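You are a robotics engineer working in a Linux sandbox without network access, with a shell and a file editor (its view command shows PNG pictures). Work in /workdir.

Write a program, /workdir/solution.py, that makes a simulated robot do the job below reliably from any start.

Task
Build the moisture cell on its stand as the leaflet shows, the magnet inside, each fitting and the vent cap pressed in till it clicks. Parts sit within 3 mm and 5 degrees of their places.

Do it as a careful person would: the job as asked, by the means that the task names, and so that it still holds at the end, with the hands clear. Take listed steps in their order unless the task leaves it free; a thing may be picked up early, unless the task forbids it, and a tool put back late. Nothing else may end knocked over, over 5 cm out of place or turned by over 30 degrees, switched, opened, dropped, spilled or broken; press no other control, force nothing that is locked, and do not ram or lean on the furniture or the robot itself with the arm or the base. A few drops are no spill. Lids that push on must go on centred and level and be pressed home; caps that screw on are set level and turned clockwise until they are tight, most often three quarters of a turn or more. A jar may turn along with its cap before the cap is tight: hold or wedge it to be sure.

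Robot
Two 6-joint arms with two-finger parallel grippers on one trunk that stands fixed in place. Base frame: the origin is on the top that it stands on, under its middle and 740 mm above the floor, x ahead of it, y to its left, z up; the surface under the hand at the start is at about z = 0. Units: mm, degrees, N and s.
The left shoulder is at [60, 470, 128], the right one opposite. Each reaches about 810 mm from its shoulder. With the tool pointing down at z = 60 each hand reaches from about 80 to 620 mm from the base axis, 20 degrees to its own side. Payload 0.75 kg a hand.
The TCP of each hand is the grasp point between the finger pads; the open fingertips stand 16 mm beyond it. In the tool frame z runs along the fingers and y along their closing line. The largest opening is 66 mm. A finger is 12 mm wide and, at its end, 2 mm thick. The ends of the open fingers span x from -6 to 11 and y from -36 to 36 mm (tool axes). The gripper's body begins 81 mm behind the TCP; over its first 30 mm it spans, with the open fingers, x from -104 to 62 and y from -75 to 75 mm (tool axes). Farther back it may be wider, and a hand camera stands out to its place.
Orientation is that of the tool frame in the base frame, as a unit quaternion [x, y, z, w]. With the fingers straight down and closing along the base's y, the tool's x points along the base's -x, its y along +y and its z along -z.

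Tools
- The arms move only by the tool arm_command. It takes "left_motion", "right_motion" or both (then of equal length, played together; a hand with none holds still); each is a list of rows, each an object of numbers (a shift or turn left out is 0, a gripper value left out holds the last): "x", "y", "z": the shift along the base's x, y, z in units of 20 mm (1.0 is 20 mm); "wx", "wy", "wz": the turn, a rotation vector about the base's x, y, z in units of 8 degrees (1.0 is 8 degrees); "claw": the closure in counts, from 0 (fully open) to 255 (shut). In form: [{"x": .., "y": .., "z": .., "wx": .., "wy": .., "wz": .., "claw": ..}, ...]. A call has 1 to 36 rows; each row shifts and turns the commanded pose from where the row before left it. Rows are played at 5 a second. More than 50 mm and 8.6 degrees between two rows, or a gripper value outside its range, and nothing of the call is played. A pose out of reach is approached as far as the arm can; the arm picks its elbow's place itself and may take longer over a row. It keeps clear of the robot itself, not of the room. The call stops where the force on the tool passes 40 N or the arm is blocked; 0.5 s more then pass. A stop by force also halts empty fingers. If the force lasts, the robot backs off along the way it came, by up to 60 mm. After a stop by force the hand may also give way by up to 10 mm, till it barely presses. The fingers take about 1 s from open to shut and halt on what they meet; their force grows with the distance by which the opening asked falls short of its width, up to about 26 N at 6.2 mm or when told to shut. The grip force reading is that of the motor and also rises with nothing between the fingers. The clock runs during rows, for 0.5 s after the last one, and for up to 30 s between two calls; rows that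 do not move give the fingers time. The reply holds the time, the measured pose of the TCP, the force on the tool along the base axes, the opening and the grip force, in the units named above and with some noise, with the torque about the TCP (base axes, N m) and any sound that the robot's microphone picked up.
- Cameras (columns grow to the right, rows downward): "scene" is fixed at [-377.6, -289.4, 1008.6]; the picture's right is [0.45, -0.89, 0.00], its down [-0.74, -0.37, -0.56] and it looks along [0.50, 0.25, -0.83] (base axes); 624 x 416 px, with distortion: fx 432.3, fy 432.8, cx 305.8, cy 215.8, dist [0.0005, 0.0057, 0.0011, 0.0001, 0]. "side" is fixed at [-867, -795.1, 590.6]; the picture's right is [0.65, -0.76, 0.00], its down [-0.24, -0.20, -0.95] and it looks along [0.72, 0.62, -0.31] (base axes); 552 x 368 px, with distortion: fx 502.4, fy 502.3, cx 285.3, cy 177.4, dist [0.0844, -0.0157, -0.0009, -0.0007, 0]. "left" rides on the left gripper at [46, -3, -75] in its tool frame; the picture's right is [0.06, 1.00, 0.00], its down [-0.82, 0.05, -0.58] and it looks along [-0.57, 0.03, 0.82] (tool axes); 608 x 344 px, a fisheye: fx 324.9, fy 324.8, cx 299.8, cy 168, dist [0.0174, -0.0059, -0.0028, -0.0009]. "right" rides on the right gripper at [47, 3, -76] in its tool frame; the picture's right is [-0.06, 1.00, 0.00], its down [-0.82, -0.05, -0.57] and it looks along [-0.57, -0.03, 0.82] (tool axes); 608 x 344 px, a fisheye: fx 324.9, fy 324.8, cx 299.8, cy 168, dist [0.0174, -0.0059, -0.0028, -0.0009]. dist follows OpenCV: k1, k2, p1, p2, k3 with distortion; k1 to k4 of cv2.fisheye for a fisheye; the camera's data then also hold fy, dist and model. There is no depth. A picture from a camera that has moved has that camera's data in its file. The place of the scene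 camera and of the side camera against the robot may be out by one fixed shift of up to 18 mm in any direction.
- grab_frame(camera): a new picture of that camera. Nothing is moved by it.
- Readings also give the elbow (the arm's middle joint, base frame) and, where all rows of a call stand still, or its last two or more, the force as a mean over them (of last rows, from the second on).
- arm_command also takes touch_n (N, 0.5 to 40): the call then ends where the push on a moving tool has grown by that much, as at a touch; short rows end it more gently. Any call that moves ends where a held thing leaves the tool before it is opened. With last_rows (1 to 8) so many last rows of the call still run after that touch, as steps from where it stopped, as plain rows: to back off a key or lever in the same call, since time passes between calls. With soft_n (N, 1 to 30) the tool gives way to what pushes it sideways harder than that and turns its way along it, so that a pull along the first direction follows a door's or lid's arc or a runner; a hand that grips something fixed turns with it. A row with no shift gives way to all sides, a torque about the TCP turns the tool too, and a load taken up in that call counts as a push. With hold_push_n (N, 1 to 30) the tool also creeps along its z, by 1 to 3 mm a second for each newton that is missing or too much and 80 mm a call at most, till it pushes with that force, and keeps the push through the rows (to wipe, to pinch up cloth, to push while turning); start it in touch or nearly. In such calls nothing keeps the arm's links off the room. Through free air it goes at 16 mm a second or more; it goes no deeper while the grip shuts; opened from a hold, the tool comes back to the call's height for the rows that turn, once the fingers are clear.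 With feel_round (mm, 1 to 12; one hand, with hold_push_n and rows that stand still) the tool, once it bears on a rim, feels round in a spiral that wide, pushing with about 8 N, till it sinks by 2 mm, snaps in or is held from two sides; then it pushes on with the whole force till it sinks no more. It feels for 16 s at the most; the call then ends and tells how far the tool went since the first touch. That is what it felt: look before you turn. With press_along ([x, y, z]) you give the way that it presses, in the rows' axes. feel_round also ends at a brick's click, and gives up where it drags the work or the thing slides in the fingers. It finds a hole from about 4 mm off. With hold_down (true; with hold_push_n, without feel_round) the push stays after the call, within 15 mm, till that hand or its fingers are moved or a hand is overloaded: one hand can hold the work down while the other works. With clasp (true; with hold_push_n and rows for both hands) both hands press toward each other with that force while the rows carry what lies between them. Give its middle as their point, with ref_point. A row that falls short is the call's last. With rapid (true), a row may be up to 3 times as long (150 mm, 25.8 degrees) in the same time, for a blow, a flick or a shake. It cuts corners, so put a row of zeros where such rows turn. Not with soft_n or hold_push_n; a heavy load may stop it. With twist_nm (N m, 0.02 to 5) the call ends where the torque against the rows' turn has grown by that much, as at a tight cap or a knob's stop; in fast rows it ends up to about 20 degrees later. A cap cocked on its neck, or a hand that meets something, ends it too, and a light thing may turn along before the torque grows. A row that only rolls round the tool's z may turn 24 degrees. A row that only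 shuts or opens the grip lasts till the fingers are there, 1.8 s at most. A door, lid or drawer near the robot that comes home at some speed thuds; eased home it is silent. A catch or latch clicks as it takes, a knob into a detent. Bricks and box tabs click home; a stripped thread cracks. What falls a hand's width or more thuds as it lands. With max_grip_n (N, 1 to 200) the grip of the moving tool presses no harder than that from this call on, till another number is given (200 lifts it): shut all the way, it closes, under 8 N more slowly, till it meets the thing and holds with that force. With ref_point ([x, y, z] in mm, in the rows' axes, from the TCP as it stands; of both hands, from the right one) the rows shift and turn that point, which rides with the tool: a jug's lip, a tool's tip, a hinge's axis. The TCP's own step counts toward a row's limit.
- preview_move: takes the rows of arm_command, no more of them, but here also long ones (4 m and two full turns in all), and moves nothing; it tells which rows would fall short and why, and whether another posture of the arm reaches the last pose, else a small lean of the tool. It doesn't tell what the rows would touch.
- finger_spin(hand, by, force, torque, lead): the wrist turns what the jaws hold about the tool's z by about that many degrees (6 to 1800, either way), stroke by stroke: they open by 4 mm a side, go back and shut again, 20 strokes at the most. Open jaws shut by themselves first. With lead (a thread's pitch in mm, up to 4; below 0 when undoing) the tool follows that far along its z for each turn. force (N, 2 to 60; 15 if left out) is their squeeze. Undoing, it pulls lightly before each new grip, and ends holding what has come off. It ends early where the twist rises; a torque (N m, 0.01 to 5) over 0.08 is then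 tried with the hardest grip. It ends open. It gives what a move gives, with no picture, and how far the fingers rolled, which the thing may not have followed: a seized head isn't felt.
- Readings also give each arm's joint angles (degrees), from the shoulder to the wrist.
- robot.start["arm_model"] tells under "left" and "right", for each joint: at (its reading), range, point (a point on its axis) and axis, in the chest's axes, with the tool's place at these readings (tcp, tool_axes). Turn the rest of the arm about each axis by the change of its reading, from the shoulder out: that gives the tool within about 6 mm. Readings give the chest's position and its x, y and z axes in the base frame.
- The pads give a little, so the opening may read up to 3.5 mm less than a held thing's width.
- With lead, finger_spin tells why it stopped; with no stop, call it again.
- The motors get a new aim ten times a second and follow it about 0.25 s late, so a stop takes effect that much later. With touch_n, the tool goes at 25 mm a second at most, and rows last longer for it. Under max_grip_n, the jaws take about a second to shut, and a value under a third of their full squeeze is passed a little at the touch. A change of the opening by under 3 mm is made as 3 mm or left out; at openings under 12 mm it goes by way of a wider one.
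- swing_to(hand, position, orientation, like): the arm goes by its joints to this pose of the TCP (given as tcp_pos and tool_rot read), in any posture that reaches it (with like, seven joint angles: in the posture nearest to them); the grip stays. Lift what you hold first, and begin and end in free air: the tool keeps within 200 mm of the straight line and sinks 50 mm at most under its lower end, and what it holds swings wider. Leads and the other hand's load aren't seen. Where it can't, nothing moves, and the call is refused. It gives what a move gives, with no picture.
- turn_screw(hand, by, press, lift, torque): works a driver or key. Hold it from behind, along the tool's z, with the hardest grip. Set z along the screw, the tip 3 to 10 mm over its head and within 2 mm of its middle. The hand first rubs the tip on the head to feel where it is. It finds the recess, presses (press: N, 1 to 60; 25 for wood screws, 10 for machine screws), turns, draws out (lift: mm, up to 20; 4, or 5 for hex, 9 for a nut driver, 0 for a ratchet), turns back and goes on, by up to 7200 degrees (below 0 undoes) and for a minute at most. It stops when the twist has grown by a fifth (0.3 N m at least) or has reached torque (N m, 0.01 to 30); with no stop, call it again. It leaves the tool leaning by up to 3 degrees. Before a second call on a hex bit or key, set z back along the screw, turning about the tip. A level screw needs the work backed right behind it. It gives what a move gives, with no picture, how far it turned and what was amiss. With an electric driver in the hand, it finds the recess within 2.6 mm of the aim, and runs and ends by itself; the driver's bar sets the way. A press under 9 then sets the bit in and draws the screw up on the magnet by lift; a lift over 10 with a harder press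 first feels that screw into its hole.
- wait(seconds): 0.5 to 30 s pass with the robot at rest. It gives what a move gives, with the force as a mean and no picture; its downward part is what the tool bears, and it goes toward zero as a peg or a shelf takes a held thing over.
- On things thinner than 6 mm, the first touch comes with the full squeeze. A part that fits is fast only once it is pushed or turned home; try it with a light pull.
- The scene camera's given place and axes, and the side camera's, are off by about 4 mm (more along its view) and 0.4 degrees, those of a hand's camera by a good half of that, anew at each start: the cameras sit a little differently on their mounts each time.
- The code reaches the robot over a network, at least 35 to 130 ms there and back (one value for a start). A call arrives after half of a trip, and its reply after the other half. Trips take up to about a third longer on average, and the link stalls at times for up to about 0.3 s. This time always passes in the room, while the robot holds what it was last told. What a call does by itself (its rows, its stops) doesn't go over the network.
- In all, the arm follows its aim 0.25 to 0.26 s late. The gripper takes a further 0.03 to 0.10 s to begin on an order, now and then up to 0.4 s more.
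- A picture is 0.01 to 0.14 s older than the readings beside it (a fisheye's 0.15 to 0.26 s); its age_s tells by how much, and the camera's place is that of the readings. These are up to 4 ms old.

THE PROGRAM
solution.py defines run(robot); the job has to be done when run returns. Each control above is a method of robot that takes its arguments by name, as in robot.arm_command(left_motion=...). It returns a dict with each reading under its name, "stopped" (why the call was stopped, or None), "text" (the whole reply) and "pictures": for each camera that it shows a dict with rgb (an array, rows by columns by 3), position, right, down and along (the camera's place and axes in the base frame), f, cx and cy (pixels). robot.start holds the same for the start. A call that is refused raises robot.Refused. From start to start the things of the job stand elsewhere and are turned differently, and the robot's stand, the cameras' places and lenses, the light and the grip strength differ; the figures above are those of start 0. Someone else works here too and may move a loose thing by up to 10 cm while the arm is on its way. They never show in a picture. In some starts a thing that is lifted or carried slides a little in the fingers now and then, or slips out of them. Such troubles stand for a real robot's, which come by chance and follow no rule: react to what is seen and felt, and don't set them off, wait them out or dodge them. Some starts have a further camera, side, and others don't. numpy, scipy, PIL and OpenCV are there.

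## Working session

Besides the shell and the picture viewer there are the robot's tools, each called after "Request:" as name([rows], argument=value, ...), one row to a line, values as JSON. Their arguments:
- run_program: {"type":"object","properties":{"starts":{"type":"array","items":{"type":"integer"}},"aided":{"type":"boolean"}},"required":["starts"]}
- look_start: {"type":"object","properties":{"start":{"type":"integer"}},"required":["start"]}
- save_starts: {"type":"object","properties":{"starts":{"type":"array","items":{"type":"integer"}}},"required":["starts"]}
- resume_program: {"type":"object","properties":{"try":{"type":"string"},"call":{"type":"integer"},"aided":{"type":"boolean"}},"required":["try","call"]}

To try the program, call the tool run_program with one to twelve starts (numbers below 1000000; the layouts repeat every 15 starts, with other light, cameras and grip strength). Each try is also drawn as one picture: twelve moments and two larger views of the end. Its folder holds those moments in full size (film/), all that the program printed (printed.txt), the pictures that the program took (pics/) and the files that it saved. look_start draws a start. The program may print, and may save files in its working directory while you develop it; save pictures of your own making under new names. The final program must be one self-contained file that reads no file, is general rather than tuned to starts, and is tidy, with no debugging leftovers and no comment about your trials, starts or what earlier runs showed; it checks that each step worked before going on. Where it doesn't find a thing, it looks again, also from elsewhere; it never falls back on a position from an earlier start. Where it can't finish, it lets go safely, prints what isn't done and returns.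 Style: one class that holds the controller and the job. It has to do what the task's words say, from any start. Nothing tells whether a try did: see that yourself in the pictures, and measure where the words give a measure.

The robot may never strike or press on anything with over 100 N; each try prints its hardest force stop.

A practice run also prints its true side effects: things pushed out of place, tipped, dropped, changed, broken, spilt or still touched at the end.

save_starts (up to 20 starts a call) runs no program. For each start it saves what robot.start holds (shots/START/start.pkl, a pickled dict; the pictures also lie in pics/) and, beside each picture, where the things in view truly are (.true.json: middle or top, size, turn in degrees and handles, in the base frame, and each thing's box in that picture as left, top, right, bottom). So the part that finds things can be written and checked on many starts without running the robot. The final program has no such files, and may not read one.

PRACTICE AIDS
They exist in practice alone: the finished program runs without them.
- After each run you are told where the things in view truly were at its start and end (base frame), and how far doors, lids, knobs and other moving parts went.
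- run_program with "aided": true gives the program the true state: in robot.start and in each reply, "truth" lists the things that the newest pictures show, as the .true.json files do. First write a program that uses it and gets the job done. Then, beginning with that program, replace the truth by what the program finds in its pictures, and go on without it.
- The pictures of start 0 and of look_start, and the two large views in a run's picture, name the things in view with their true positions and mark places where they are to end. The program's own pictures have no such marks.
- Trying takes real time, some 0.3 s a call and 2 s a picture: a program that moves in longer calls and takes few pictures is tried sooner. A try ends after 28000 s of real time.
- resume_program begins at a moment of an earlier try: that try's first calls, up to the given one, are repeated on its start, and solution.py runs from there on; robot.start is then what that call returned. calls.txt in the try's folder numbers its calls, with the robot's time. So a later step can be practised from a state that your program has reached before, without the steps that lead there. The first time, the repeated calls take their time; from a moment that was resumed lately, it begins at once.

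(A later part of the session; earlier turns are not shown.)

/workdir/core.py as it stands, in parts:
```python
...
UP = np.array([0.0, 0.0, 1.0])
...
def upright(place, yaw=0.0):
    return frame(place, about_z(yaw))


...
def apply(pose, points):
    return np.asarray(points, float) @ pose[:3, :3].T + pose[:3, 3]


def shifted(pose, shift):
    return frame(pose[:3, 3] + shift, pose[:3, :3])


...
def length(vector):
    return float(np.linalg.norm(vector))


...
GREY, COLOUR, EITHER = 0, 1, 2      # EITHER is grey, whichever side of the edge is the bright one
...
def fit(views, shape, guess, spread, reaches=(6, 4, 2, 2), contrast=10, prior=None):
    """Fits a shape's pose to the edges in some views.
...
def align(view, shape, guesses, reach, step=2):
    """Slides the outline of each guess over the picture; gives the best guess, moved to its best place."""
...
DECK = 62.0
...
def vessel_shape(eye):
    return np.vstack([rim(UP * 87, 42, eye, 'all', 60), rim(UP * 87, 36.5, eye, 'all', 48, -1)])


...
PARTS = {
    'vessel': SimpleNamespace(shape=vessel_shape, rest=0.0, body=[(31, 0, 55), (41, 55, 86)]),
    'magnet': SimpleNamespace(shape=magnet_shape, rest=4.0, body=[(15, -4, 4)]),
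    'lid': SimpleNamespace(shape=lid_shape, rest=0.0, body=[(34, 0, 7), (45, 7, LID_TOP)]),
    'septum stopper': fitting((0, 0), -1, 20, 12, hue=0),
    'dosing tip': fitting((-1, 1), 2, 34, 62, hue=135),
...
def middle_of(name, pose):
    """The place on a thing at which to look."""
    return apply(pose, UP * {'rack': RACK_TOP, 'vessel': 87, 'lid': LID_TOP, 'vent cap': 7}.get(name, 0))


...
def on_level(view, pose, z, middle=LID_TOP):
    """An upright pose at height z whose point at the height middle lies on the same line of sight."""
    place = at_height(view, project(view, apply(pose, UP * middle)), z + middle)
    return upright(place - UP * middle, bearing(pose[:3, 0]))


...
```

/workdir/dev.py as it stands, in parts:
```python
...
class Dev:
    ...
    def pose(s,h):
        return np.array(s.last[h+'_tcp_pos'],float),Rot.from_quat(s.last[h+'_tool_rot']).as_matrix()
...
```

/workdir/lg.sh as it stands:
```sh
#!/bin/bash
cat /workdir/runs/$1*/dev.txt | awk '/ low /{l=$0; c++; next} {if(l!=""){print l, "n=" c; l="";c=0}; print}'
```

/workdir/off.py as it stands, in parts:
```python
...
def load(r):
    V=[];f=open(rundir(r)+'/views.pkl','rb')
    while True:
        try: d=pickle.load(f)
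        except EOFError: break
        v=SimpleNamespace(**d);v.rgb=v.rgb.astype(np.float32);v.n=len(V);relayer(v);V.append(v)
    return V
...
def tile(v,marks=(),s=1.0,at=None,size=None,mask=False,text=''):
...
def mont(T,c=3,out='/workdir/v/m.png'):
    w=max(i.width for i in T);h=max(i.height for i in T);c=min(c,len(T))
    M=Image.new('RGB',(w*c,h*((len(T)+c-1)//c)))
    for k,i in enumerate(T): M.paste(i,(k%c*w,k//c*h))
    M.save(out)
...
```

Request:
run_program(starts=[36,43,32,31,33,35,39,40,41,42], aided=true)

```text
start 36: the program ran to its end; ended at 996 s after 568 calls; force stops 0; side effects: none; picture: runs/026_start36/film.png
truly, at the start (base frame, mm): titration vessel middle [148.0, 192.0, 43.0], turned 121.0 degrees; cell lid middle [7.0, 208.0, 14.0], turned -90.0 degrees; stirring magnet middle [88.0, -323.0, 4.0], turned 68.0 degrees; septum stopper middle [257.0, -169.0, 96.0], turned 124.0 degrees; dosing tip middle [320.0, -263.0, 78.0], turned 124.0 degrees; drain tip middle [277.0, -200.0, 72.0], turned 124.0 degrees; platinum electrode middle [235.0, -138.0, 85.0], turned 124.0 degrees; drying tube middle [299.0, -231.0, 128.0], turned 124.0 degrees; vent cap middle [20.0, -135.0, 12.0], turned -36.0 degrees; leaflet middle [357.0, 359.0, 133.0], turned -101.0 degrees; fitting holder middle [277.0, -200.0, 46.0], turned -56.0 degrees; bottle cap middle [725.0, 507.0, 227.0], turned -93.0 degrees; small parts holder middle [77.0, -280.0, 11.0], turned -119.0 degrees
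truly, at the end (base frame, mm): titration vessel middle [154.0, 0.0, 105.0], turned 114.0 degrees; cell lid middle [172.0, -1.0, 154.0], turned -89.0 degrees; stirring magnet middle [158.0, -12.0, 70.0], turned 1.0 degrees; septum stopper middle [155.0, -1.0, 164.0], turned -97.0 degrees; dosing tip middle [138.0, 15.0, 146.0], turned 146.0 degrees; drain tip middle [139.0, -18.0, 140.0], turned -120.0 degrees; platinum electrode middle [170.0, 15.0, 153.0], turned 89.0 degrees; drying tube middle [171.0, -17.0, 196.0], turned 172.0 degrees; vent cap middle [171.0, -17.0, 248.0], turned -64.0 degrees; leaflet middle [357.0, 359.0, 133.0], turned -101.0 degrees; fitting holder middle [277.0, -200.0, 46.0], turned -56.0 degrees; small parts holder middle [57.0, -269.0, 11.0], turned -119.0 degrees
not done: []

start 43: the program ran to its end; ended at 1077 s after 657 calls; force stops 0; side effects: none; picture: runs/026_start43/film.png
truly, at the start (base frame, mm): titration vessel middle [196.0, 165.0, 43.0], turned 122.0 degrees; cell lid middle [115.0, 313.0, 14.0], turned -90.0 degrees; stirring magnet middle [38.0, -115.0, 4.0], turned -1.0 degrees; septum stopper middle [257.0, -259.0, 96.0], turned 77.0 degrees; dosing tip middle [232.0, -369.0, 78.0], turned 77.0 degrees; drain tip middle [249.0, -295.0, 72.0], turned 77.0 degrees; platinum electrode middle [265.0, -222.0, 85.0], turned 77.0 degrees; drying tube middle [240.0, -332.0, 128.0], turned 77.0 degrees; vent cap middle [187.0, -81.0, 12.0], turned 108.0 degrees; fitting holder middle [249.0, -295.0, 46.0], turned -103.0 degrees; leaflet middle [421.0, 201.0, 133.0], turned -104.0 degrees; small parts holder middle [72.0, -189.0, 11.0], turned -79.0 degrees; bottle cap middle [725.0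, 507.0, 227.0], turned -93.0 degrees
truly, at the end (base frame, mm): titration vessel middle [154.0, 0.0, 105.0], turned 144.0 degrees; cell lid middle [172.0, 0.0, 154.0], turned -90.0 degrees; stirring magnet middle [164.0, 0.0, 70.0], turned -99.0 degrees; septum stopper middle [155.0, 0.0, 164.0], turned -101.0 degrees; dosing tip middle [138.0, 17.0, 146.0], turned 155.0 degrees; drain tip middle [138.0, -16.0, 140.0], turned -130.0 degrees; platinum electrode middle [171.0, 17.0, 153.0], turned 50.0 degrees; drying tube middle [171.0, -16.0, 196.0], turned 119.0 degrees; vent cap middle [171.0, -16.0, 248.0], turned 133.0 degrees; fitting holder middle [249.0, -295.0, 46.0], turned -103.0 degrees; leaflet middle [421.0, 201.0, 133.0], turned -104.0 degrees
not done: []

start 32: the program ran to its end; ended at 992 s after 548 calls; force stops 0; side effects: none; picture: runs/026_start32/film.png
truly, at the start (base frame, mm): titration vessel middle [127.0, 130.0, 43.0], turned -23.0 degrees; cell lid middle [121.0, 284.0, 14.0], turned -100.0 degrees; stirring magnet middle [18.0, -260.0, 16.0], turned -174.0 degrees; septum stopper middle [167.0, -282.0, 96.0], turned 121.0 degrees; dosing tip middle [225.0, -379.0, 78.0], turned 121.0 degrees; drain tip middle [186.0, -314.0, 72.0], turned 121.0 degrees; platinum electrode middle [147.0, -249.0, 85.0], turned 121.0 degrees; drying tube middle [205.0, -346.0, 128.0], turned 121.0 degrees; vent cap middle [92.0, -145.0, 12.0], turned -86.0 degrees; fitting holder middle [186.0, -314.0, 46.0], turned -59.0 degrees; leaflet middle [405.0, 223.0, 133.0], turned -83.0 degrees; bottle cap middle [725.0, 507.0, 227.0], turned -93.0 degrees; bottle cap middle [734.0, 412.0, 197.0], turned -71.0 degrees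; reagent bottle middle [725.0, 507.0, 154.0], turned -93.0 degrees; reagent bottle middle [734.0, 412.0, 139.0], turned -71.0 degrees; small parts holder middle [33.0, -260.0, 11.0], turned -59.0 degrees
truly, at the end (base frame, mm): titration vessel middle [154.0, 0.0, 105.0], turned -23.0 degrees; cell lid middle [172.0, 0.0, 154.0], turned -89.0 degrees; stirring magnet middle [156.0, 0.0, 70.0], turned 77.0 degrees; septum stopper middle [154.0, -1.0, 164.0], turned -100.0 degrees; dosing tip middle [138.0, 15.0, 146.0], turned 140.0 degrees; drain tip middle [138.0, -17.0, 140.0], turned -128.0 degrees; platinum electrode middle [170.0, 16.0, 153.0], turned 78.0 degrees; drying tube middle [171.0, -17.0, 196.0], turned 171.0 degrees; vent cap middle [171.0, -17.0, 248.0], turned -34.0 degrees; fitting holder middle [185.0, -314.0, 46.0], turned -59.0 degrees; leaflet middle [405.0, 223.0, 133.0], turned -83.0 degrees; small parts holder middle [33.0, -260.0, 11.0], turned -59.0 degrees
not done: []

start 31: the program ran to its end; ended at 950 s after 559 calls; force stops 0; side effects: none; picture: runs/026_start31/film.png
truly, at the start (base frame, mm): titration vessel middle [162.0, 133.0, 43.0], turned -59.0 degrees; cell lid middle [39.0, 287.0, 14.0], turned 179.0 degrees; stirring magnet middle [-3.0, -192.0, 4.0], turned 91.0 degrees; septum stopper middle [169.0, -194.0, 96.0], turned 82.0 degrees; dosing tip middle [153.0, -306.0, 78.0], turned 82.0 degrees; drain tip middle [163.0, -231.0, 72.0], turned 82.0 degrees; platinum electrode middle [174.0, -157.0, 85.0], turned 82.0 degrees; drying tube middle [158.0, -269.0, 128.0], turned 82.0 degrees; vent cap middle [246.0, -259.0, 12.0], turned 63.0 degrees; fitting holder middle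 [163.0, -231.0, 46.0], turned -98.0 degrees; leaflet middle [451.0, 220.0, 133.0], turned -70.0 degrees; small parts holder middle [60.0, -225.0, 11.0], turned -90.0 degrees; bottle cap middle [725.0, 507.0, 227.0], turned -93.0 degrees
truly, at the end (base frame, mm): titration vessel middle [154.0, 0.0, 105.0], turned -66.0 degrees; cell lid middle [172.0, -1.0, 154.0], turned -89.0 degrees; stirring magnet middle [153.0, 9.0, 70.0], turned 115.0 degrees; septum stopper middle [155.0, -1.0, 164.0], turned 97.0 degrees; dosing tip middle [138.0, 15.0, 146.0], turned 132.0 degrees; drain tip middle [139.0, -18.0, 140.0], turned -143.0 degrees; platinum electrode middle [170.0, 16.0, 153.0], turned 45.0 degrees; drying tube middle [171.0, -17.0, 196.0], turned 98.0 degrees; vent cap middle [171.0, -17.0, 248.0], turned 74.0 degrees; fitting holder middle [163.0, -231.0, 46.0], turned -98.0 degrees; leaflet middle [451.0, 220.0, 133.0], turned -70.0 degrees; small parts holder middle [60.0, -225.0, 11.0], turned -90.0 degrees
not done: []

start 33: the program ran to its end; ended at 1002 s after 551 calls; force stops 0; side effects: none; picture: runs/026_start33/film.png
truly, at the start (base frame, mm): titration vessel middle [215.0, 139.0, 43.0], turned -148.0 degrees; cell lid middle [88.0, 263.0, 14.0], turned -171.0 degrees; stirring magnet middle [141.0, -131.0, 4.0], turned -152.0 degrees; septum stopper middle [184.0, -248.0, 96.0], turned 90.0 degrees; dosing tip middle [184.0, -361.0, 78.0], turned 90.0 degrees; drain tip middle [184.0, -285.0, 72.0], turned 90.0 degrees; platinum electrode middle [184.0, -210.0, 85.0], turned 90.0 degrees; drying tube middle [184.0, -323.0, 128.0], turned 90.0 degrees; vent cap middle [255.0, -379.0, 12.0], turned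 -142.0 degrees; fitting holder middle [184.0, -285.0, 46.0], turned -90.0 degrees; leaflet middle [438.0, 256.0, 133.0], turned -102.0 degrees; small parts holder middle [60.0, -225.0, 11.0], turned -90.0 degrees; bottle cap middle [725.0, 507.0, 227.0], turned -93.0 degrees
truly, at the end (base frame, mm): titration vessel middle [154.0, 0.0, 105.0], turned -153.0 degrees; cell lid middle [172.0, -1.0, 154.0], turned -89.0 degrees; stirring magnet middle [143.0, 8.0, 70.0], turned -104.0 degrees; septum stopper middle [154.0, -1.0, 164.0], turned -100.0 degrees; dosing tip middle [138.0, 15.0, 146.0], turned 123.0 degrees; drain tip middle [138.0, -17.0, 140.0], turned -118.0 degrees; platinum electrode middle [170.0, 16.0, 153.0], turned 61.0 degrees; drying tube middle [171.0, -17.0, 196.0], turned 133.0 degrees; vent cap middle [171.0, -17.0, 248.0], turned 114.0 degrees; fitting holder middle [183.0, -285.0, 46.0], turned -91.0 degrees; leaflet middle [438.0, 256.0, 133.0], turned -102.0 degrees; small parts holder middle [60.0, -225.0, 11.0], turned -90.0 degrees
not done: []

start 35: the program ran to its end; ended at 980 s after 553 calls; force stops 0; side effects: none; picture: runs/026_start35/film.png
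truly, at the start (base frame, mm): titration vessel middle [21.0, 297.0, 43.0], turned -169.0 degrees; cell lid middle [258.0, 297.0, 14.0], turned -42.0 degrees; stirring magnet middle [163.0, -325.0, 4.0], turned 131.0 degrees; septum stopper middle [249.0, -94.0, 96.0], turned 61.0 degrees; dosing tip middle [194.0, -193.0, 78.0], turned 61.0 degrees; drain tip middle [231.0, -126.0, 72.0], turned 61.0 degrees; platinum electrode middle [268.0, -61.0, 85.0], turned 61.0 degrees; drying tube middle [213.0, -160.0, 128.0], turned 61.0 degrees; vent cap middle [37.0, -228.0, 12.0], turned 179.0 degrees; leaflet middle [500.0, 303.0, 133.0], turned -92.0 degrees; fitting holder middle [231.0, -126.0, 46.0], turned -119.0 degrees
truly, at the end (base frame, mm): titration vessel middle [155.0, 99.0, 105.0], turned -106.0 degrees; cell lid middle [172.0, 99.0, 154.0], turned -89.0 degrees; septum stopper middle [155.0, 99.0, 164.0], turned 90.0 degrees; dosing tip middle [138.0, 115.0, 146.0], turned 124.0 degrees; drain tip middle [139.0, 82.0, 140.0], turned -144.0 degrees; platinum electrode middle [171.0, 116.0, 153.0], turned -37.0 degrees; drying tube middle [171.0, 83.0, 196.0], turned 83.0 degrees; vent cap middle [171.0, 83.0, 248.0], turned -3.0 degrees; leaflet middle [500.0, 303.0, 133.0], turned -92.0 degrees; fitting holder middle [232.0, -127.0, 46.0], turned -119.0 degrees
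not done: []

start 39: the program ran to its end; ended at 1013 s after 461 calls; force stops 0; side effects: none; picture: runs/026_start39/film.png
truly, at the start (base frame, mm): titration vessel middle [186.0, 239.0, 43.0], turned -62.0 degrees; cell lid middle [8.0, 252.0, 14.0], turned -168.0 degrees; stirring magnet middle [190.0, -88.0, 4.0], turned -72.0 degrees; septum stopper middle [283.0, -159.0, 96.0], turned 87.0 degrees; dosing tip middle [278.0, -272.0, 78.0], turned 87.0 degrees; drain tip middle [281.0, -196.0, 72.0], turned 87.0 degrees; platinum electrode middle [285.0, -121.0, 85.0], turned 87.0 degrees; drying tube middle [280.0, -234.0, 128.0], turned 87.0 degrees; vent cap middle [1.0, -168.0, 12.0], turned -42.0 degrees; fitting holder middle [281.0, -196.0, 46.0], turned -93.0 degrees; leaflet middle [399.0, 366.0, 133.0], turned -81.0 degrees; small parts holder middle [60.0, -125.0, 11.0], turned -90.0 degrees
truly, at the end (base frame, mm): titration vessel middle [154.0, 100.0, 105.0], turned -73.0 degrees; cell lid middle [8.0, 252.0, 14.0], turned -168.0 degrees; stirring magnet middle [190.0, -88.0, 4.0], turned -72.0 degrees; septum stopper middle [283.0, -159.0, 96.0], turned 87.0 degrees; dosing tip middle [278.0, -272.0, 78.0], turned 87.0 degrees; drain tip middle [281.0, -196.0, 72.0], turned 87.0 degrees; platinum electrode middle [285.0, -121.0, 85.0], turned 87.0 degrees; drying tube middle [280.0, -234.0, 128.0], turned 87.0 degrees; vent cap middle [1.0, -168.0, 12.0], turned -42.0 degrees; leaflet middle [399.0, 366.0, 133.0], turned -81.0 degrees; fitting holder middle [281.0, -196.0, 46.0], turned -93.0 degrees
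not done: ['vessel', 'magnet', 'lid', 'septum stopper', 'dosing tip', 'drain tip', 'platinum electrode', 'drying tube', 'vent cap']

start 40: the program ran to its end; ended at 1031 s after 592 calls; force stops 0; side effects: none; picture: runs/026_start40/film.png
truly, at the start (base frame, mm): titration vessel middle [206.0, 240.0, 43.0], turned -3.0 degrees; cell lid middle [59.0, 262.0, 14.0], turned 3.0 degrees; stirring magnet middle [3.0, -328.0, 4.0], turned -16.0 degrees; septum stopper middle [144.0, -107.0, 96.0], turned 87.0 degrees; dosing tip middle [137.0, -220.0, 78.0], turned 87.0 degrees; drain tip middle [141.0, -144.0, 72.0], turned 87.0 degrees; platinum electrode middle [146.0, -69.0, 85.0], turned 87.0 degrees; drying tube middle [139.0, -182.0, 128.0], turned 87.0 degrees; vent cap middle [270.0, -96.0, 12.0], turned 118.0 degrees; leaflet middle [420.0, 293.0, 133.0], turned -102.0 degrees; fitting holder middle [141.0, -144.0, 46.0], turned -93.0 degrees
truly, at the end (base frame, mm): titration vessel middle [154.0, 100.0, 105.0], turned -5.0 degrees; cell lid middle [172.0, 100.0, 154.0], turned -90.0 degrees; stirring magnet middle [150.0, 98.0, 70.0], turned 96.0 degrees; septum stopper middle [154.0, 100.0, 164.0], turned 96.0 degrees; dosing tip middle [138.0, 117.0, 146.0], turned 129.0 degrees; drain tip middle [138.0, 84.0, 140.0], turned -147.0 degrees; platinum electrode middle [171.0, 116.0, 153.0], turned 1.0 degrees; drying tube middle [171.0, 84.0, 196.0], turned 92.0 degrees; vent cap middle [171.0, 84.0, 248.0], turned 142.0 degrees; leaflet middle [420.0, 293.0, 133.0], turned -102.0 degrees; fitting holder middle [141.0, -143.0, 46.0], turned -93.0 degrees
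not done: []

start 41: the program ran to its end; ended at 1096 s after 641 calls; force stops 0; side effects: none; picture: runs/026_start41/film.png
truly, at the start (base frame, mm): titration vessel middle [157.0, 168.0, 43.0], turned -180.0 degrees; cell lid middle [192.0, 340.0, 14.0], turned -5.0 degrees; stirring magnet middle [226.0, -125.0, 4.0], turned -10.0 degrees; septum stopper middle [284.0, -263.0, 96.0], turned 66.0 degrees; dosing tip middle [238.0, -367.0, 78.0], turned 66.0 degrees; drain tip middle [269.0, -297.0, 72.0], turned 66.0 degrees; platinum electrode middle [299.0, -228.0, 85.0], turned 66.0 degrees; drying tube middle [254.0, -332.0, 128.0], turned 66.0 degrees; vent cap middle [234.0, -86.0, 12.0], turned -71.0 degrees; fitting holder middle [269.0, -297.0, 46.0], turned -114.0 degrees; bottle cap middle [725.0, 507.0, 227.0], turned -93.0 degrees; bottle cap middle [734.0, 412.0, 197.0], turned -71.0 degrees; reagent bottle middle [725.0, 507.0, 154.0], turned -93.0 degrees; leaflet middle [414.0, 168.0, 133.0], turned -81.0 degrees; reagent bottle middle [734.0, 412.0, 139.0], turned -71.0 degrees
truly, at the end (base frame, mm): titration vessel middle [154.0, 0.0, 105.0], turned -171.0 degrees; cell lid middle [172.0, 0.0, 154.0], turned -89.0 degrees; stirring magnet middle [166.0, -5.0, 70.0], turned -115.0 degrees; septum stopper middle [154.0, -1.0, 164.0], turned -100.0 degrees; dosing tip middle [138.0, 15.0, 146.0], turned 138.0 degrees; drain tip middle [138.0, -17.0, 140.0], turned -131.0 degrees; platinum electrode middle [171.0, 16.0, 153.0], turned 50.0 degrees; drying tube middle [171.0, -17.0, 196.0], turned 143.0 degrees; vent cap middle [171.0, -17.0, 248.0], turned -75.0 degrees; fitting holder middle [269.0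, -297.0, 46.0], turned -114.0 degrees; leaflet middle [414.0, 168.0, 133.0], turned -81.0 degrees; small parts holder middle [60.0, -225.0, 11.0], turned -90.0 degrees
not done: []

start 42: the program ran to its end; ended at 1029 s after 590 calls; force stops 0; side effects: none; picture: runs/026_start42/film.png
truly, at the start (base frame, mm): titration vessel middle [220.0, 287.0, 43.0], turned 105.0 degrees; cell lid middle [18.0, 287.0, 14.0], turned -97.0 degrees; stirring magnet middle [122.0, -171.0, 4.0], turned -111.0 degrees; septum stopper middle [237.0, -169.0, 96.0], turned 129.0 degrees; dosing tip middle [308.0, -257.0, 78.0], turned 129.0 degrees; drain tip middle [260.0, -198.0, 72.0], turned 129.0 degrees; platinum electrode middle [213.0, -139.0, 85.0], turned 129.0 degrees; drying tube middle [284.0, -227.0, 128.0], turned 129.0 degrees; vent cap middle [56.0, -242.0, 12.0], turned 92.0 degrees; leaflet middle [446.0, 258.0, 133.0], turned -107.0 degrees; fitting holder middle [260.0, -198.0, 46.0], turned -51.0 degrees
truly, at the end (base frame, mm): titration vessel middle [154.0, 99.0, 105.0], turned 86.0 degrees; cell lid middle [172.0, 99.0, 154.0], turned -89.0 degrees; stirring magnet middle [163.0, 99.0, 70.0], turned -94.0 degrees; septum stopper middle [155.0, 99.0, 164.0], turned -97.0 degrees; dosing tip middle [138.0, 115.0, 146.0], turned 120.0 degrees; drain tip middle [139.0, 82.0, 140.0], turned -148.0 degrees; platinum electrode middle [170.0, 115.0, 153.0], turned 27.0 degrees; drying tube middle [171.0, 83.0, 196.0], turned 163.0 degrees; vent cap middle [171.0, 83.0, 248.0], turned -73.0 degrees; leaflet middle [446.0, 258.0, 133.0], turned -107.0 degrees; fitting holder middle [260.0, -198.0, 46.0], turned -51.0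 degrees
not done: []
```

```bash
cd /workdir; ./lg.sh 026_start39 | cut -c1-220 | grep -v "holder \[" | head -70; grep "T MOVED\|LOST\|PUT BACK\|FAILED\|stopped\|thud" runs/026*/dev.txt | grep -v start39 | cut -c1-200
```

```text
cal left 9 9 q [-0.0 -0.3 -0.2 -3.3  0.2 -2.1] sh [-0.0 -0.0  0.2] mt [ 1.1  1.0 -2.0 -0.3 -0.0 -0.1] rms [ 1.7  4.9  6.2  1.9  2.2  0.8] stand [ 147.4   93.3] -0.53 fing [ 0.5  0.7  0.9] 0.94 real 39.59
cal right 9 9 q [ 0.8  0.4 -0.1 -1.6  0.3 -1.5] sh [-0.4 -3.3  1.1] mt [ 0.4  0.7 -2.9 -0.1  0.2  0.1] rms [ 2.5  6.3  5.4  1.6  1.9  1.1] stand [ 152.0   97.7] 0.1 fing [ 0.3 -1.0 -1.4] 0.88 real 131.01
  candidates rack [(1.7, [279.0, -199.0, 1.0]), (1.5, [279.0, -199.0, 1.0]), (1.1, [278.0, -198.0, 1.0]), (1.1, [278.0, -198.0, 1.0])]
  candidates vessel [(5.4, [183.0, 237.0, -1.0]), (-1.6, [27.0, -50.0, 0.0])]
  candidates lid [(2.8, [1.0, 267.0, -0.0])]
  candidates magnet [(6.4, [188.0, -91.0, 5.0]), (1.6, [185.0, -80.0, 15.0]), (1.6, [-3.0, -176.0, 16.0]), (1.6, [187.0, -82.0, 15.0])]
  candidates vent cap [(4.0, [-1.0, -170.0, 7.0]), (4.0, [-1.0, -170.0, 7.0]), (3.7, [-1.0, -170.0, 7.0]), (0.0, [15.0, 199.0, 8.0])]
== checkpoint survey 58 t 162.9 real 265.86
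  sight vessel [ 1.3 -0.6  0.0] match 1.0 sight 1.0 view 27
  sight vessel [ 1.2  0.7  0.0] match 0.01 sight 1.0 view 28
  candidates vessel [(0.6, [184.0, 237.0, 0.0])]
  sight vessel [ 0.6  0.1  0.0] match 1.0 sight 1.0 view 30
  sight vessel [ 0.8  0.1  0.0] match 1.0 sight 1.0 view 31
  confirm vessel [ 184.5  237.0    1.1] -8 1.0 over 1.1
plan vessel left 60.83 [-71.3 -10.4 128.4   3.3  62.4  -0.2] lean 0.0 5.7
  sight vessel [-0.5  0.5 -0.0] match 1.0 sight 0.65 view 32
       low [-6.6  5.1 -3.4] [ 1.5  0.0  2.4] n=6
  grip miss [ 0.7 -0.4  0.3 -0.0 -0.2 -0.1] moved [-0.4 -0.2  0.3 -0.0 -0.2 -0.0] op 5.1
  placing 30.41 0.0
      T 85 vessel true-believed [ -4.3   1.6 -10.2] tilt 9 bel 0.05
  load 33 [-0.9  1.0 -0.7 -0.4 -0.4 -0.0] 0.26 0.46
       low [-16.1 -18.8 196.4] [-2.1  1.1 15.5] n=5
  BLOCKED 19.64
      T 92 vessel true-believed [ 0.9  1.7 -6.8] tilt 3 bel 0.45
  load 34 [-2.1 -1.3 -9.2 -0.9  1.0  0.0] 0.63 0.48
       low [-2.6  2.1 -7.8] [-0.7  0.4  1.4] n=5
  sight vessel [-1.6  0.3 -0.0] match 0.43 sight 1.0 view 37
  candidates vessel []
  candidates vessel []
  candidates vessel []
  candidates vessel []
  candidates vessel []
  candidates vessel []
  candidates vessel []
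  candidates vessel []
  candidates vessel []
  candidates vessel []
  candidates vessel []
  candidates vessel []
  candidates vessel []
  candidates vessel []
  candidates vessel []
  candidates vessel []
  candidates vessel []
  candidates vessel []
  candidates vessel []
  candidates vessel []
  candidates vessel []
  candidates vessel []
  candidates vessel []
      T MOVED 166 arm_command bottle cap [ 734.0  512.0  197.0] -> [ 725.0  607.0  227.0] tilt 0 yaw -93.0
      T MOVED 166 arm_command reagent bottle [ 734.0  512.0  139.0] -> [ 725.0  607.0  154.0] tilt 0 yaw -93.0
      T MOVED 167 grab_frame bottle cap [ 725.0  607.0  227.0] -> [ 734.0  512.0  197.0] tilt 0 yaw -71.0
      T MOVED 167 grab_frame reagent bottle [ 725.0  607.0  154.0] -> [ 734.0  512.0  139.0] tilt 0 yaw -71.0
      T MOVED 167 grab_frame bottle cap [ 734.0  512.0  197.0] -> [ 725.0  607.0  227.0] tilt 0 yaw -93.0
      T MOVED 167 grab_frame reagent bottle [ 734.0  512.0  139.0] -> [ 725.0  607.0  154.0] tilt 0 yaw -93.0
  candidates vessel []
  candidates vessel []
  candidates vessel []
  candidates vessel []
  candidates vessel []
  candidates vessel []
  sight vessel [-1.7  0.2 -0.0] match 0.43 sight 1.0 view 67
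  candidates vessel []
  candidates vessel []
  candidates vessel []
  candidates vessel []
  candidates vessel []
  candidates vessel []
  candidates vessel []
runs/026_start31/dev.txt:      T MOVED 557 arm_command vent cap [172.0 -20.0 248.0] -> [171.0 -17.0 248.0] tilt 0 yaw 74.0
runs/026_start32/dev.txt:      T MOVED 64 arm_command vessel [ 127.0  130.0   43.0] -> [ 188.0  157.0   43.0] tilt 0 yaw -24.0
runs/026_start33/dev.txt:      T MOVED 549 arm_command drain tip [139.0 -20.0 140.0] -> [138.0 -17.0 140.0] tilt 0 yaw -118.0
runs/026_start33/dev.txt:      T MOVED 549 arm_command drying tube [172.0 -20.0 196.0] -> [171.0 -17.0 196.0] tilt 0 yaw 133.0
runs/026_start33/dev.txt:      T MOVED 549 arm_command vent cap [172.0 -20.0 248.0] -> [171.0 -17.0 248.0] tilt 0 yaw 114.0
runs/026_start36/dev.txt:      T MOVED 108 arm_command small parts holder [  77.0 -280.0   11.0] -> [  57.0 -269.0   11.0] tilt 0 yaw -119.0
runs/026_start36/dev.txt:      T MOVED 511 arm_command vent cap [  20.0 -135.0   12.0] -> [  73.0 -121.0   12.0] tilt 0 yaw -35.0
runs/026_start36/dev.txt:      T MOVED 566 arm_command vent cap [172.0 -20.0 248.0] -> [171.0 -17.0 248.0] tilt 0 yaw -64.0
runs/026_start41/dev.txt:      T MOVED 470 arm_command drying tube [ 254.0 -332.0  128.0] -> [ 257.0 -330.0  129.0] tilt 6 yaw 75.0
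runs/026_start41/dev.txt:      T MOVED 471 arm_command drying tube [ 257.0 -330.0  129.0] -> [ 253.0 -331.0  128.0] tilt 0 yaw 69.0
runs/026_start41/dev.txt:  TAKE FAILED
runs/026_start41/dev.txt:      T MOVED 532 arm_command drying tube [172.0 -20.0 196.0] -> [171.0 -17.0 196.0] tilt 0 yaw 143.0
runs/026_start41/dev.txt:      T MOVED 639 arm_command vent cap [172.0 -20.0 248.0] -> [171.0 -17.0 248.0] tilt 0 yaw -75.0
runs/026_start42/dev.txt:      T MOVED 588 arm_command vent cap [ 172.0   80.0  248.0] -> [ 171.0   83.0  248.0] tilt 0 yaw -73.0
runs/026_start43/dev.txt:      T MOVED 112 arm_command magnet [  38.0 -115.0    4.0] -> [  34.0 -116.0    4.0] tilt 180 yaw 0.0
runs/026_start43/dev.txt:  PUT BACK 28.8 [ 150.0 -150.0    4.0]
runs/026_start43/dev.txt:      T MOVED 655 arm_command dosing tip [ 138.0   14.0  147.0] -> [ 138.0   17.0  146.0] tilt 0 yaw 155.0
runs/026_start43/dev.txt:      T MOVED 655 arm_command vent cap [172.0 -20.0 248.0] -> [171.0 -16.0 248.0] tilt 0 yaw 133.0
```

```bash
cd /workdir; python3 off.py 026_start39 27 28 33 34 35 36 37 67 -c 3 -s 0.8
```

```text
(no output)
```

View /workdir/v/m.png

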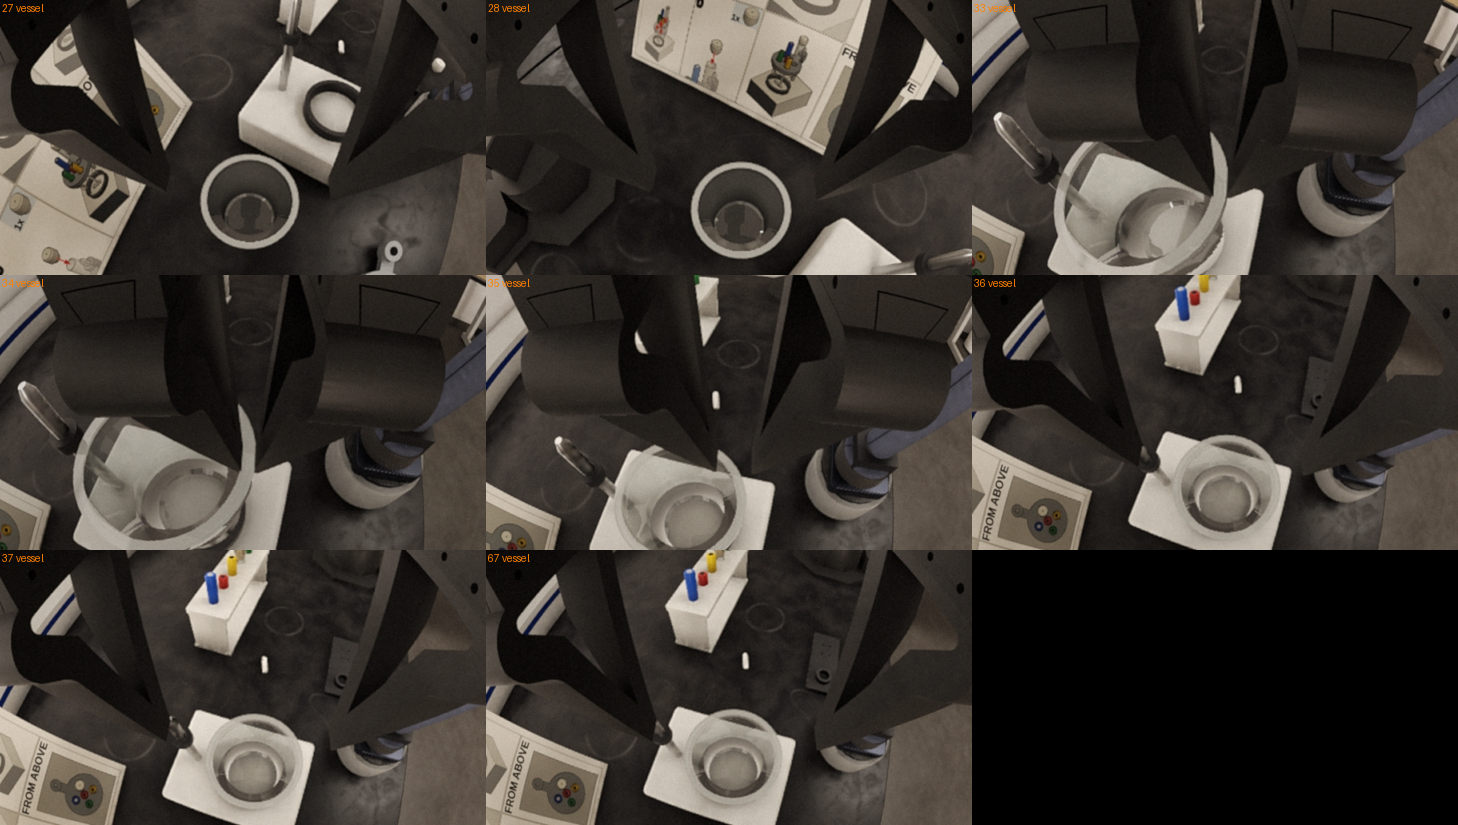

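```bash
cd /workdir; grep -h "  sits" runs/02[346]*/dev.txt | awk '{print $2,$NF}' | sort | tr '\n' ' '; grep -h "  load" runs/026*/dev.txt | head -0; cat > /tmp/t.py <<'E'
from off import *
V=load('026_start39');v=V[28];g=upright((185.8,236.4,0))
for k in (27,28):
  v=V[k];a=align(v,vessel_shape,[g],30);s=on_level(v,a,0,87);f=fit([v],vessel_shape,s,(6,6,0,0,0,6));print(a[:3,3],s[:3,3],f.pose[:3,3],f.match,v.pose[:3,3])
  f=fit([v],vessel_shape,g,(6,6,0,0,0,6));print(f.pose[:3,3],f.match)
mont([tile(V[28],[(vessel_shape,s)],2,at=apply(g,UP*87),size=200)])
E
PYTHONPATH=.:$PYTHONPATH python3 /tmp/t.py
```

```text
lid 0.99 lid 1.0 lid 1.0 lid 1.0 lid 1.0 lid 1.0 lid 1.0 lid 1.0 lid 1.0 lid 1.0 lid 1.0 lid 1.0 lid 1.0 lid 1.0 lid 1.0 lid 1.0 vessel 0.61 vessel 0.65 vessel 0.65 vessel 0.66 vessel 0.67 vessel 0.68 vessel 0.68 vessel 0.7 vessel 0.71 vessel 0.73 vessel 0.73 vessel 0.74 vessel 0.77 vessel 0.78 vessel 0.81 vessel 0.85 vessel 0.87 vessel 0.87 [183.2 237.0  -0.3] [ 183.9  236.9    0.0] [ 184.1  236.9    0.0] 1.0 [ 156.6  285.5  302.7]
[ 184.1  236.9    0.0] 1.0
[184.6 237.8  -0.1] [ 184.9  237.4    0.0] [185.2 237.1  -0.0] 1.0 [ 139.1  208.0  300.0]
[ 185.2  237.1    0.0] 1.0
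```

```bash
cd /workdir; for r in 026_start31 026_start35 026_start40; do ./lg.sh $r | grep -A1 "true-bel" | grep -v "^--" | paste - - | awk '{$1="";$2="";print}' | sed 's/true-believed//' | cut -c1-150; done; cat > /tmp/t.py <<'E'
from off import *
T=[]
for r in ('026_start31','026_start35'):
  V=load(r);seen=set()
  for v in V:
    if v.load and v.load not in seen and v.load not in('vessel','lid'):
        seen.add(v.load);P=v.tool@v.grasp
        T.append(tile(v,[(PARTS[v.load].shape,P)],1.4,at=apply(v.tool,(0,0,25)),size=190))
mont(T,7)
E
PYTHONPATH=.:$PYTHONPATH python3 /tmp/t.py
```

```text
  vessel  [ 6.8 1.3 -0.2] tilt 1 bel 0.16 load 30 [-0.9 0.6 -2.2 -0.3 0.1 0.0] 0.67 0.48
  magnet  [ 9.6 2.4 -0.2] tilt 0 bel 0.09 load 35 [ 0.3 -1.0 0.8 -0.0 -0.1 0.1] 0.88 0.23
  lid  [ 7.3 1.4 -0.2] tilt 0 bel 0.58 load 40 [-0.0 0.6 1.0 0.1 0.5 -0.1] 1.0 0.69
  lid  [ 7.3 0.4 -0.6] tilt 0 bel 0.32 load 41 [-0.2 -0.3 -0.2 0.1 0.0 0.0] 1.0 0.68
  septum stopper  [ 9.0 2.0 0.3] tilt 1 bel 0.07 load 46 [ 0.4 1.1 0.7 -0.5 -0.4 0.0] 0.92 0.46
  dosing tip  [ 10.0 1.9 0.2] tilt 1 bel 0.47 load 51 [ 2.0 1.0 1.0 -0.1 -1.1 -0.0] 0.83 0.56
  dosing tip  [ 9.2 1.1 0.2] tilt 0 bel 0.37 load 52 [ 1.2 1.0 0.8 -0.2 -0.6 -0.0] 0.83 0.56
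  drain tip  [ 8.3 2.1 -0.1] tilt 0 bel 0.55 load 57 [ 0.2 -0.5 1.5 0.0 0.6 -0.0] 0.83 0.56
  drain tip  [ 8.7 1.7 0.1] tilt 0 bel 0.35 load 58 [ 0.5 -0.6 1.6 0.1 0.5 -0.0] 0.86 0.56
  platinum electrode  [ 8.0 1.7 0.7] tilt 1 bel 0.51 load 63 [ 1.1 -0.2 3.0 -0.6 0.0 0.0] 0.86 0.67
  platinum electrode  [ 7.8 1.6 0.8] tilt 1 bel 0.15 load 64 [ 1.0 -0.4 3.1 -0.4 -0.0 0.0] 0.83 0.67
  drying tube  [ 8.8 2.4 -1.3] tilt 1 bel 0.16 load 69 [ 0.2 0.9 0.1 -0.4 0.1 0.0] 0.55 0.46
  vent cap  [ 9.2 2.7 0.3] tilt 0 bel 0.43 load 74 [ 1.3 1.2 0.1 -0.1 0.1 0.0] 0.88 0.5
  vent cap  [ 7.2 1.9 -0.1] tilt 1 bel 0.94 load 75 [ 0.4 0.0 -0.1 -0.0 0.0 -0.0] 1.0 0.53
  vessel  [-1.8 1.7 -1.0] tilt 1 bel 0.44 load 33 [ 0.1 -0.0 -0.4 -0.1 -0.2 -0.0] 0.88 0.4
  magnet  [-0.8 1.6 -1.6] tilt 1 bel 0.97 load 38 [ 2.2 -0.8 1.2 -0.0 0.1 0.0] 0.12 0.2
  lid  [-1.6 1.5 0.4] tilt 1 bel 0.23 load 43 [-0.1 -0.6 1.7 -0.6 -0.0 0.2] 1.0 0.67
  lid  [-1.0 2.4 -1.6] tilt 0 bel 0.28 load 44 [ 0.4 0.3 -0.6 -0.1 -0.0 0.0] 1.0 0.68
  septum stopper  [-1.1 0.4 -0.8] tilt 1 bel 0.17 load 49 [ 0.0 -0.0 1.1 0.2 0.3 -0.0] 0.81 0.52
  dosing tip  [-0.3 1.7 -0.2] tilt 0 bel 0.35 load 54 [ 1.7 0.2 1.6 0.0 -0.0 -0.0] 0.5 0.56
  dosing tip  [-0.2 1.8 0.4] tilt 0 bel 0.21 load 55 [ 1.7 0.2 1.8 0.0 -0.0 -0.0] 0.5 0.56
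  drain tip  [-0.6 1.1 -0.2] tilt 2 bel 0.53 load 60 [-1.4 -0.6 2.3 -0.7 0.7 -0.0] 0.82 0.63
  drain tip  [-1.4 1.1 0.6] tilt 1 bel 0.1 load 61 [-0.8 -0.3 1.9 -0.5 0.7 -0.0] 0.76 0.63
  platinum electrode  [ 0.1 0.4 -0.2] tilt 0 bel 0.35 load 66 [-1.2 -1.1 1.8 -0.4 0.5 -0.0] 1.0 0.73
  platinum electrode  [-0.1 1.3 -0.3] tilt 1 bel 0.39 load 67 [-0.8 -1.0 1.4 -0.8 0.4 0.0] 1.0 0.71
  drying tube  [-0.4 0.5 -2.1] tilt 1 bel 0.28 load 72 [ 0.3 0.6 0.6 -0.3 0.3 0.0] 0.17 0.48
  vent cap  [-0.4 2.8 -0.4] tilt 1 bel 1.07 load 77 [ 0.6 0.0 1.5 -0.1 0.2 0.0] 0.67 0.56
  vessel  [ 3.5 1.4 0.4] tilt 1 bel 0.09 load 30 [-0.7 0.6 -1.2 -0.0 0.3 -0.0] 0.59 0.43
  magnet  [ 5.5 0.5 0.6] tilt 1 bel 0.31 load 35 [-0.1 -3.4 -0.8 -0.0 0.0 -0.2] 0.78 0.3
  lid  [ 4.2 2.1 0.4] tilt 2 bel 0.44 load 40 [-0.8 1.0 1.4 -0.1 1.6 -0.4] 0.97 0.66
  lid  [ 4.4 1.3 0.2] tilt 0 bel 0.32 load 41 [-0.3 0.3 0.1 0.1 0.2 -0.0] 0.97 0.66
  septum stopper  [ 4.8 1.0 -1.5] tilt 0 bel 0.31 load 46 [ 0.1 -0.7 -0.3 0.1 0.4 0.0] 0.8 0.58
  dosing tip  [ 5.2 1.7 0.0] tilt 1 bel 0.23 load 51 [-0.6 0.0 -1.4 -0.0 0.0 -0.0] 0.24 0.73
  dosing tip  [ 6.5 1.9 0.7] tilt 1 bel 0.38 load 52 [ 1.3 0.3 0.7 -0.0 -0.0 -0.0] 0.47 0.53
  drain tip  [ 5.3 2.4 -0.5] tilt 0 bel 0.4 load 57 [-0.2 -0.7 1.3 -0.2 0.8 -0.0] 0.82 0.63
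  drain tip  [ 5.5 2.0 -0.2] tilt 1 bel 0.21 load 58 [-0.9 -0.5 1.4 -0.4 0.9 -0.0] 0.83 0.67
  drain tip  [ 5.6 2.3 -0.5] tilt 0 bel 0.27 load 59 [-0.8 -0.7 1.8 -0.5 0.8 -0.0] 0.85 0.63
  platinum electrode  [ 4.5 0.9 -1.8] tilt 0 bel 0.3 load 64 [ 0.2 -0.7 0.7 -0.1 -0.7 -0.0] 0.86 0.69
  platinum electrode  [ 4.4 1.0 -1.7] tilt 0 bel 0.16 load 65 [ 0.3 -0.7 0.1 -0.3 -0.3 0.0] 0.97 0.69
  drying tube  [ 3.9 1.2 1.6] tilt 1 bel 0.38 load 70 [-0.7 -0.2 1.7 0.1 -0.1 -0.0] 0.16 0.52
  vent cap  [ 4.9 -0.9 1.2] tilt 0 bel 0.14 load 75 [-1.3 1.2 1.2 -0.0 -0.0 -0.0] 0.94 0.53
  vent cap  [ 5.2 -1.3 0.7] tilt 0 bel 0.48 load 76 [-1.4 1.1 1.1 -0.0 -0.0 -0.0] 0.94 0.53
```

View /workdir/v/m.png

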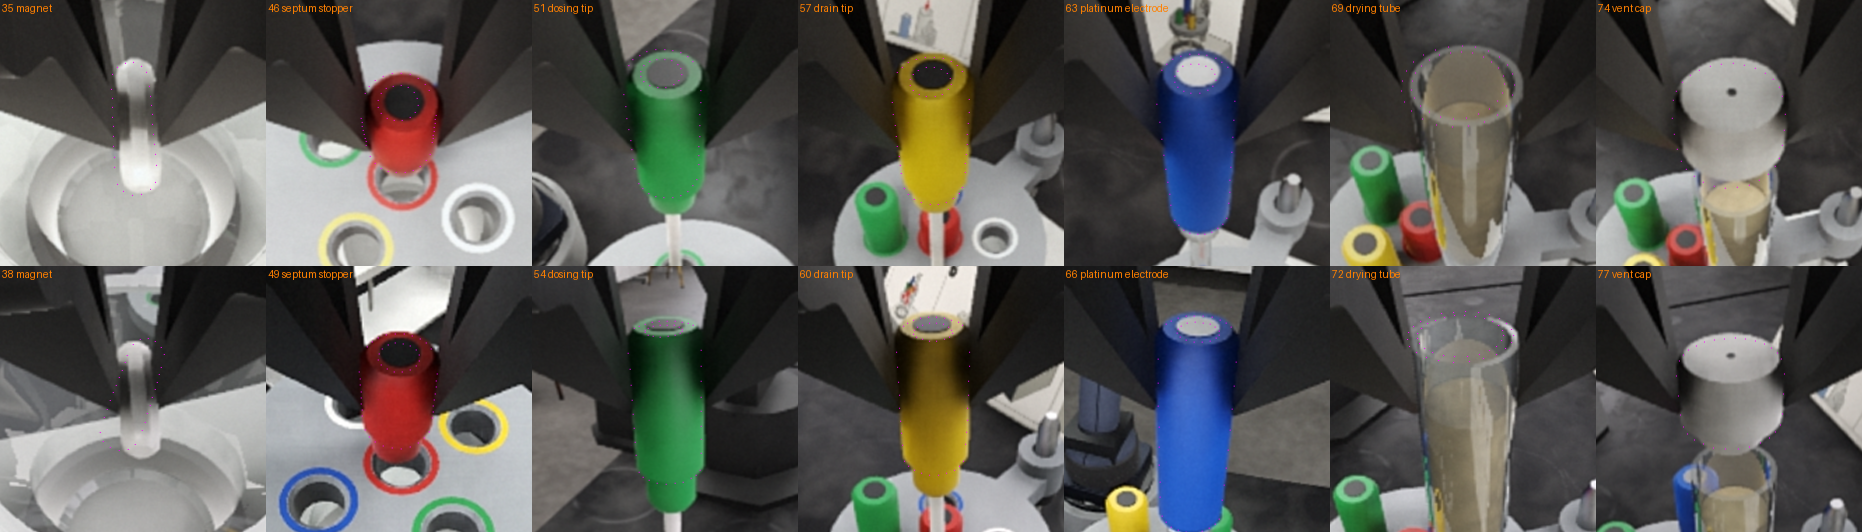

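```bash
cd /workdir; cat > /tmp/t.py <<'E'
from off import *
import os
def either(eye):
    r=vessel_shape(eye);r[:,9]=EITHER;return r
for r in sorted(glob.glob('runs/02[46]*')):
  V=load(os.path.basename(r));k=max(v.n for v in V if v.load=='vessel');o=[]
  for v in V[k+1:k+3]:
    if v.tag!='vessel': continue
    seat=shifted(v.things['stand'],UP*DECK)
    for sh,c in ((vessel_shape,10),(either,10),(either,6)):
        f=fit([v],sh,align(v,sh,[seat],12),(4,4,2,1,1,0),contrast=c,prior=seat);o.append(f"{f.match:.2f}{middle_of('vessel',f.pose)-middle_of('vessel',seat)}")
  # control: before the vessel is there
  v=min((v for v in V[:18]),key=lambda v:length(v.pose[:3,3]-seat[:3,3]));f=fit([v],either,align(v,either,[seat],12),(4,4,2,1,1,0),contrast=6,prior=seat)
  print(r[-2:],*o,'ctl %.2f'%f.match)
E
PYTHONPATH=.:$PYTHONPATH python3 /tmp/t.py
```

```text
16 0.67[-1.2  0.4 -0.1] 0.63[-1.2  0.3 -0.1] 0.78[-1.2  0.3 -0.1] ctl 0.15
17 0.81[ 0.9  1.1  0.1] 0.87[ 1.0  1.0 -0.1] 1.00[ 1.0  1.0  0.1] ctl 0.11
18 0.73[-0.7 -0.1  0.3] 0.72[-0.7 -0.3  0.3] 0.83[-0.7 -0.3  0.3] ctl 0.19
20 0.87[ 0.2  0.5  0.2] 0.87[ 0.2  0.5  0.1] 0.87[ 0.2  0.5  0.1] ctl 0.18
21 0.65[-0.7 -0.2 -0.5] 0.65[-0.7 -0.3 -0.5] 0.73[-0.7 -0.3 -0.5] ctl 0.09
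23 0.61[ 0.4  1.1  0.1] 0.63[ 0.4  1.1  0.1] 0.71[ 0.4  1.1  0.1] ctl 0.19
24 0.66[-0.9 -0.1 -0.9] 0.67[-0.8 -0.2 -0.9] 0.86[-0.8 -0.2 -0.9] ctl 0.14
26 0.85[-0.6 -0.0  0.2] 0.85[-0.5 -0.1  0.2] 0.87[-0.5 -0.1  0.1] ctl 0.11
28 0.77[-0.9 -0.1  0.6] 0.71[-0.9 -0.2  0.6] 0.78[-0.9 -0.2  0.6] ctl 0.13
31 0.71[-0.5 -0.0 -0.4] 0.66[-0.4 -0.2 -0.3] 0.75[-0.4 -0.2 -0.4] ctl 0.11
32 0.73[-0.6  0.7  0.5] 0.68[-0.6  0.6  0.6] 0.75[-0.6  0.6  0.5] ctl 0.14
33 0.65[-0.1 -0.7  1.2] 0.69[-0.0 -0.8  1.2] 0.93[-0.0 -0.8  1.2] ctl 0.17
35 0.87[-0.3 -0.2  0.4] 0.89[-0.3 -0.2  0.4] 0.92[-0.3 -0.2  0.3] ctl 0.15
36 0.68[-1.2  0.8 -0.1] 0.63[-1.1  0.6 -0.2] 0.72[-1.1  0.6 -0.2] ctl 0.13
39 0.49[-1.7  0.6 -0.7] 0.54[-1.6  0.5 -0.9] 0.78[-1.7  0.6 -0.8] 0.38[-1.4  0.1 -0.9] 0.48[-1.3  0.0 -0.9] 0.56[-1.3  0.1 -0.7] ctl 0.11
40 0.68[-1.3 -0.6 -0.6] 0.70[-1.3 -0.7 -0.6] 0.81[-1.3 -0.7 -0.5] ctl 0.19
41 0.78[-1.3  0.6  0.7] 0.75[-1.2  0.5  0.6] 0.83[-1.3  0.5  0.7] ctl 0.12
42 0.70[-0.5  0.2  0.4] 0.65[-0.5  0.1  0.4] 0.80[-0.4  0.1  0.3] ctl 0.20
43 0.74[-0.0  1.0  0.3] 0.82[ 0.0  0.8  0.3] 0.88[ 0.0  0.9  0.3] ctl 0.17
```

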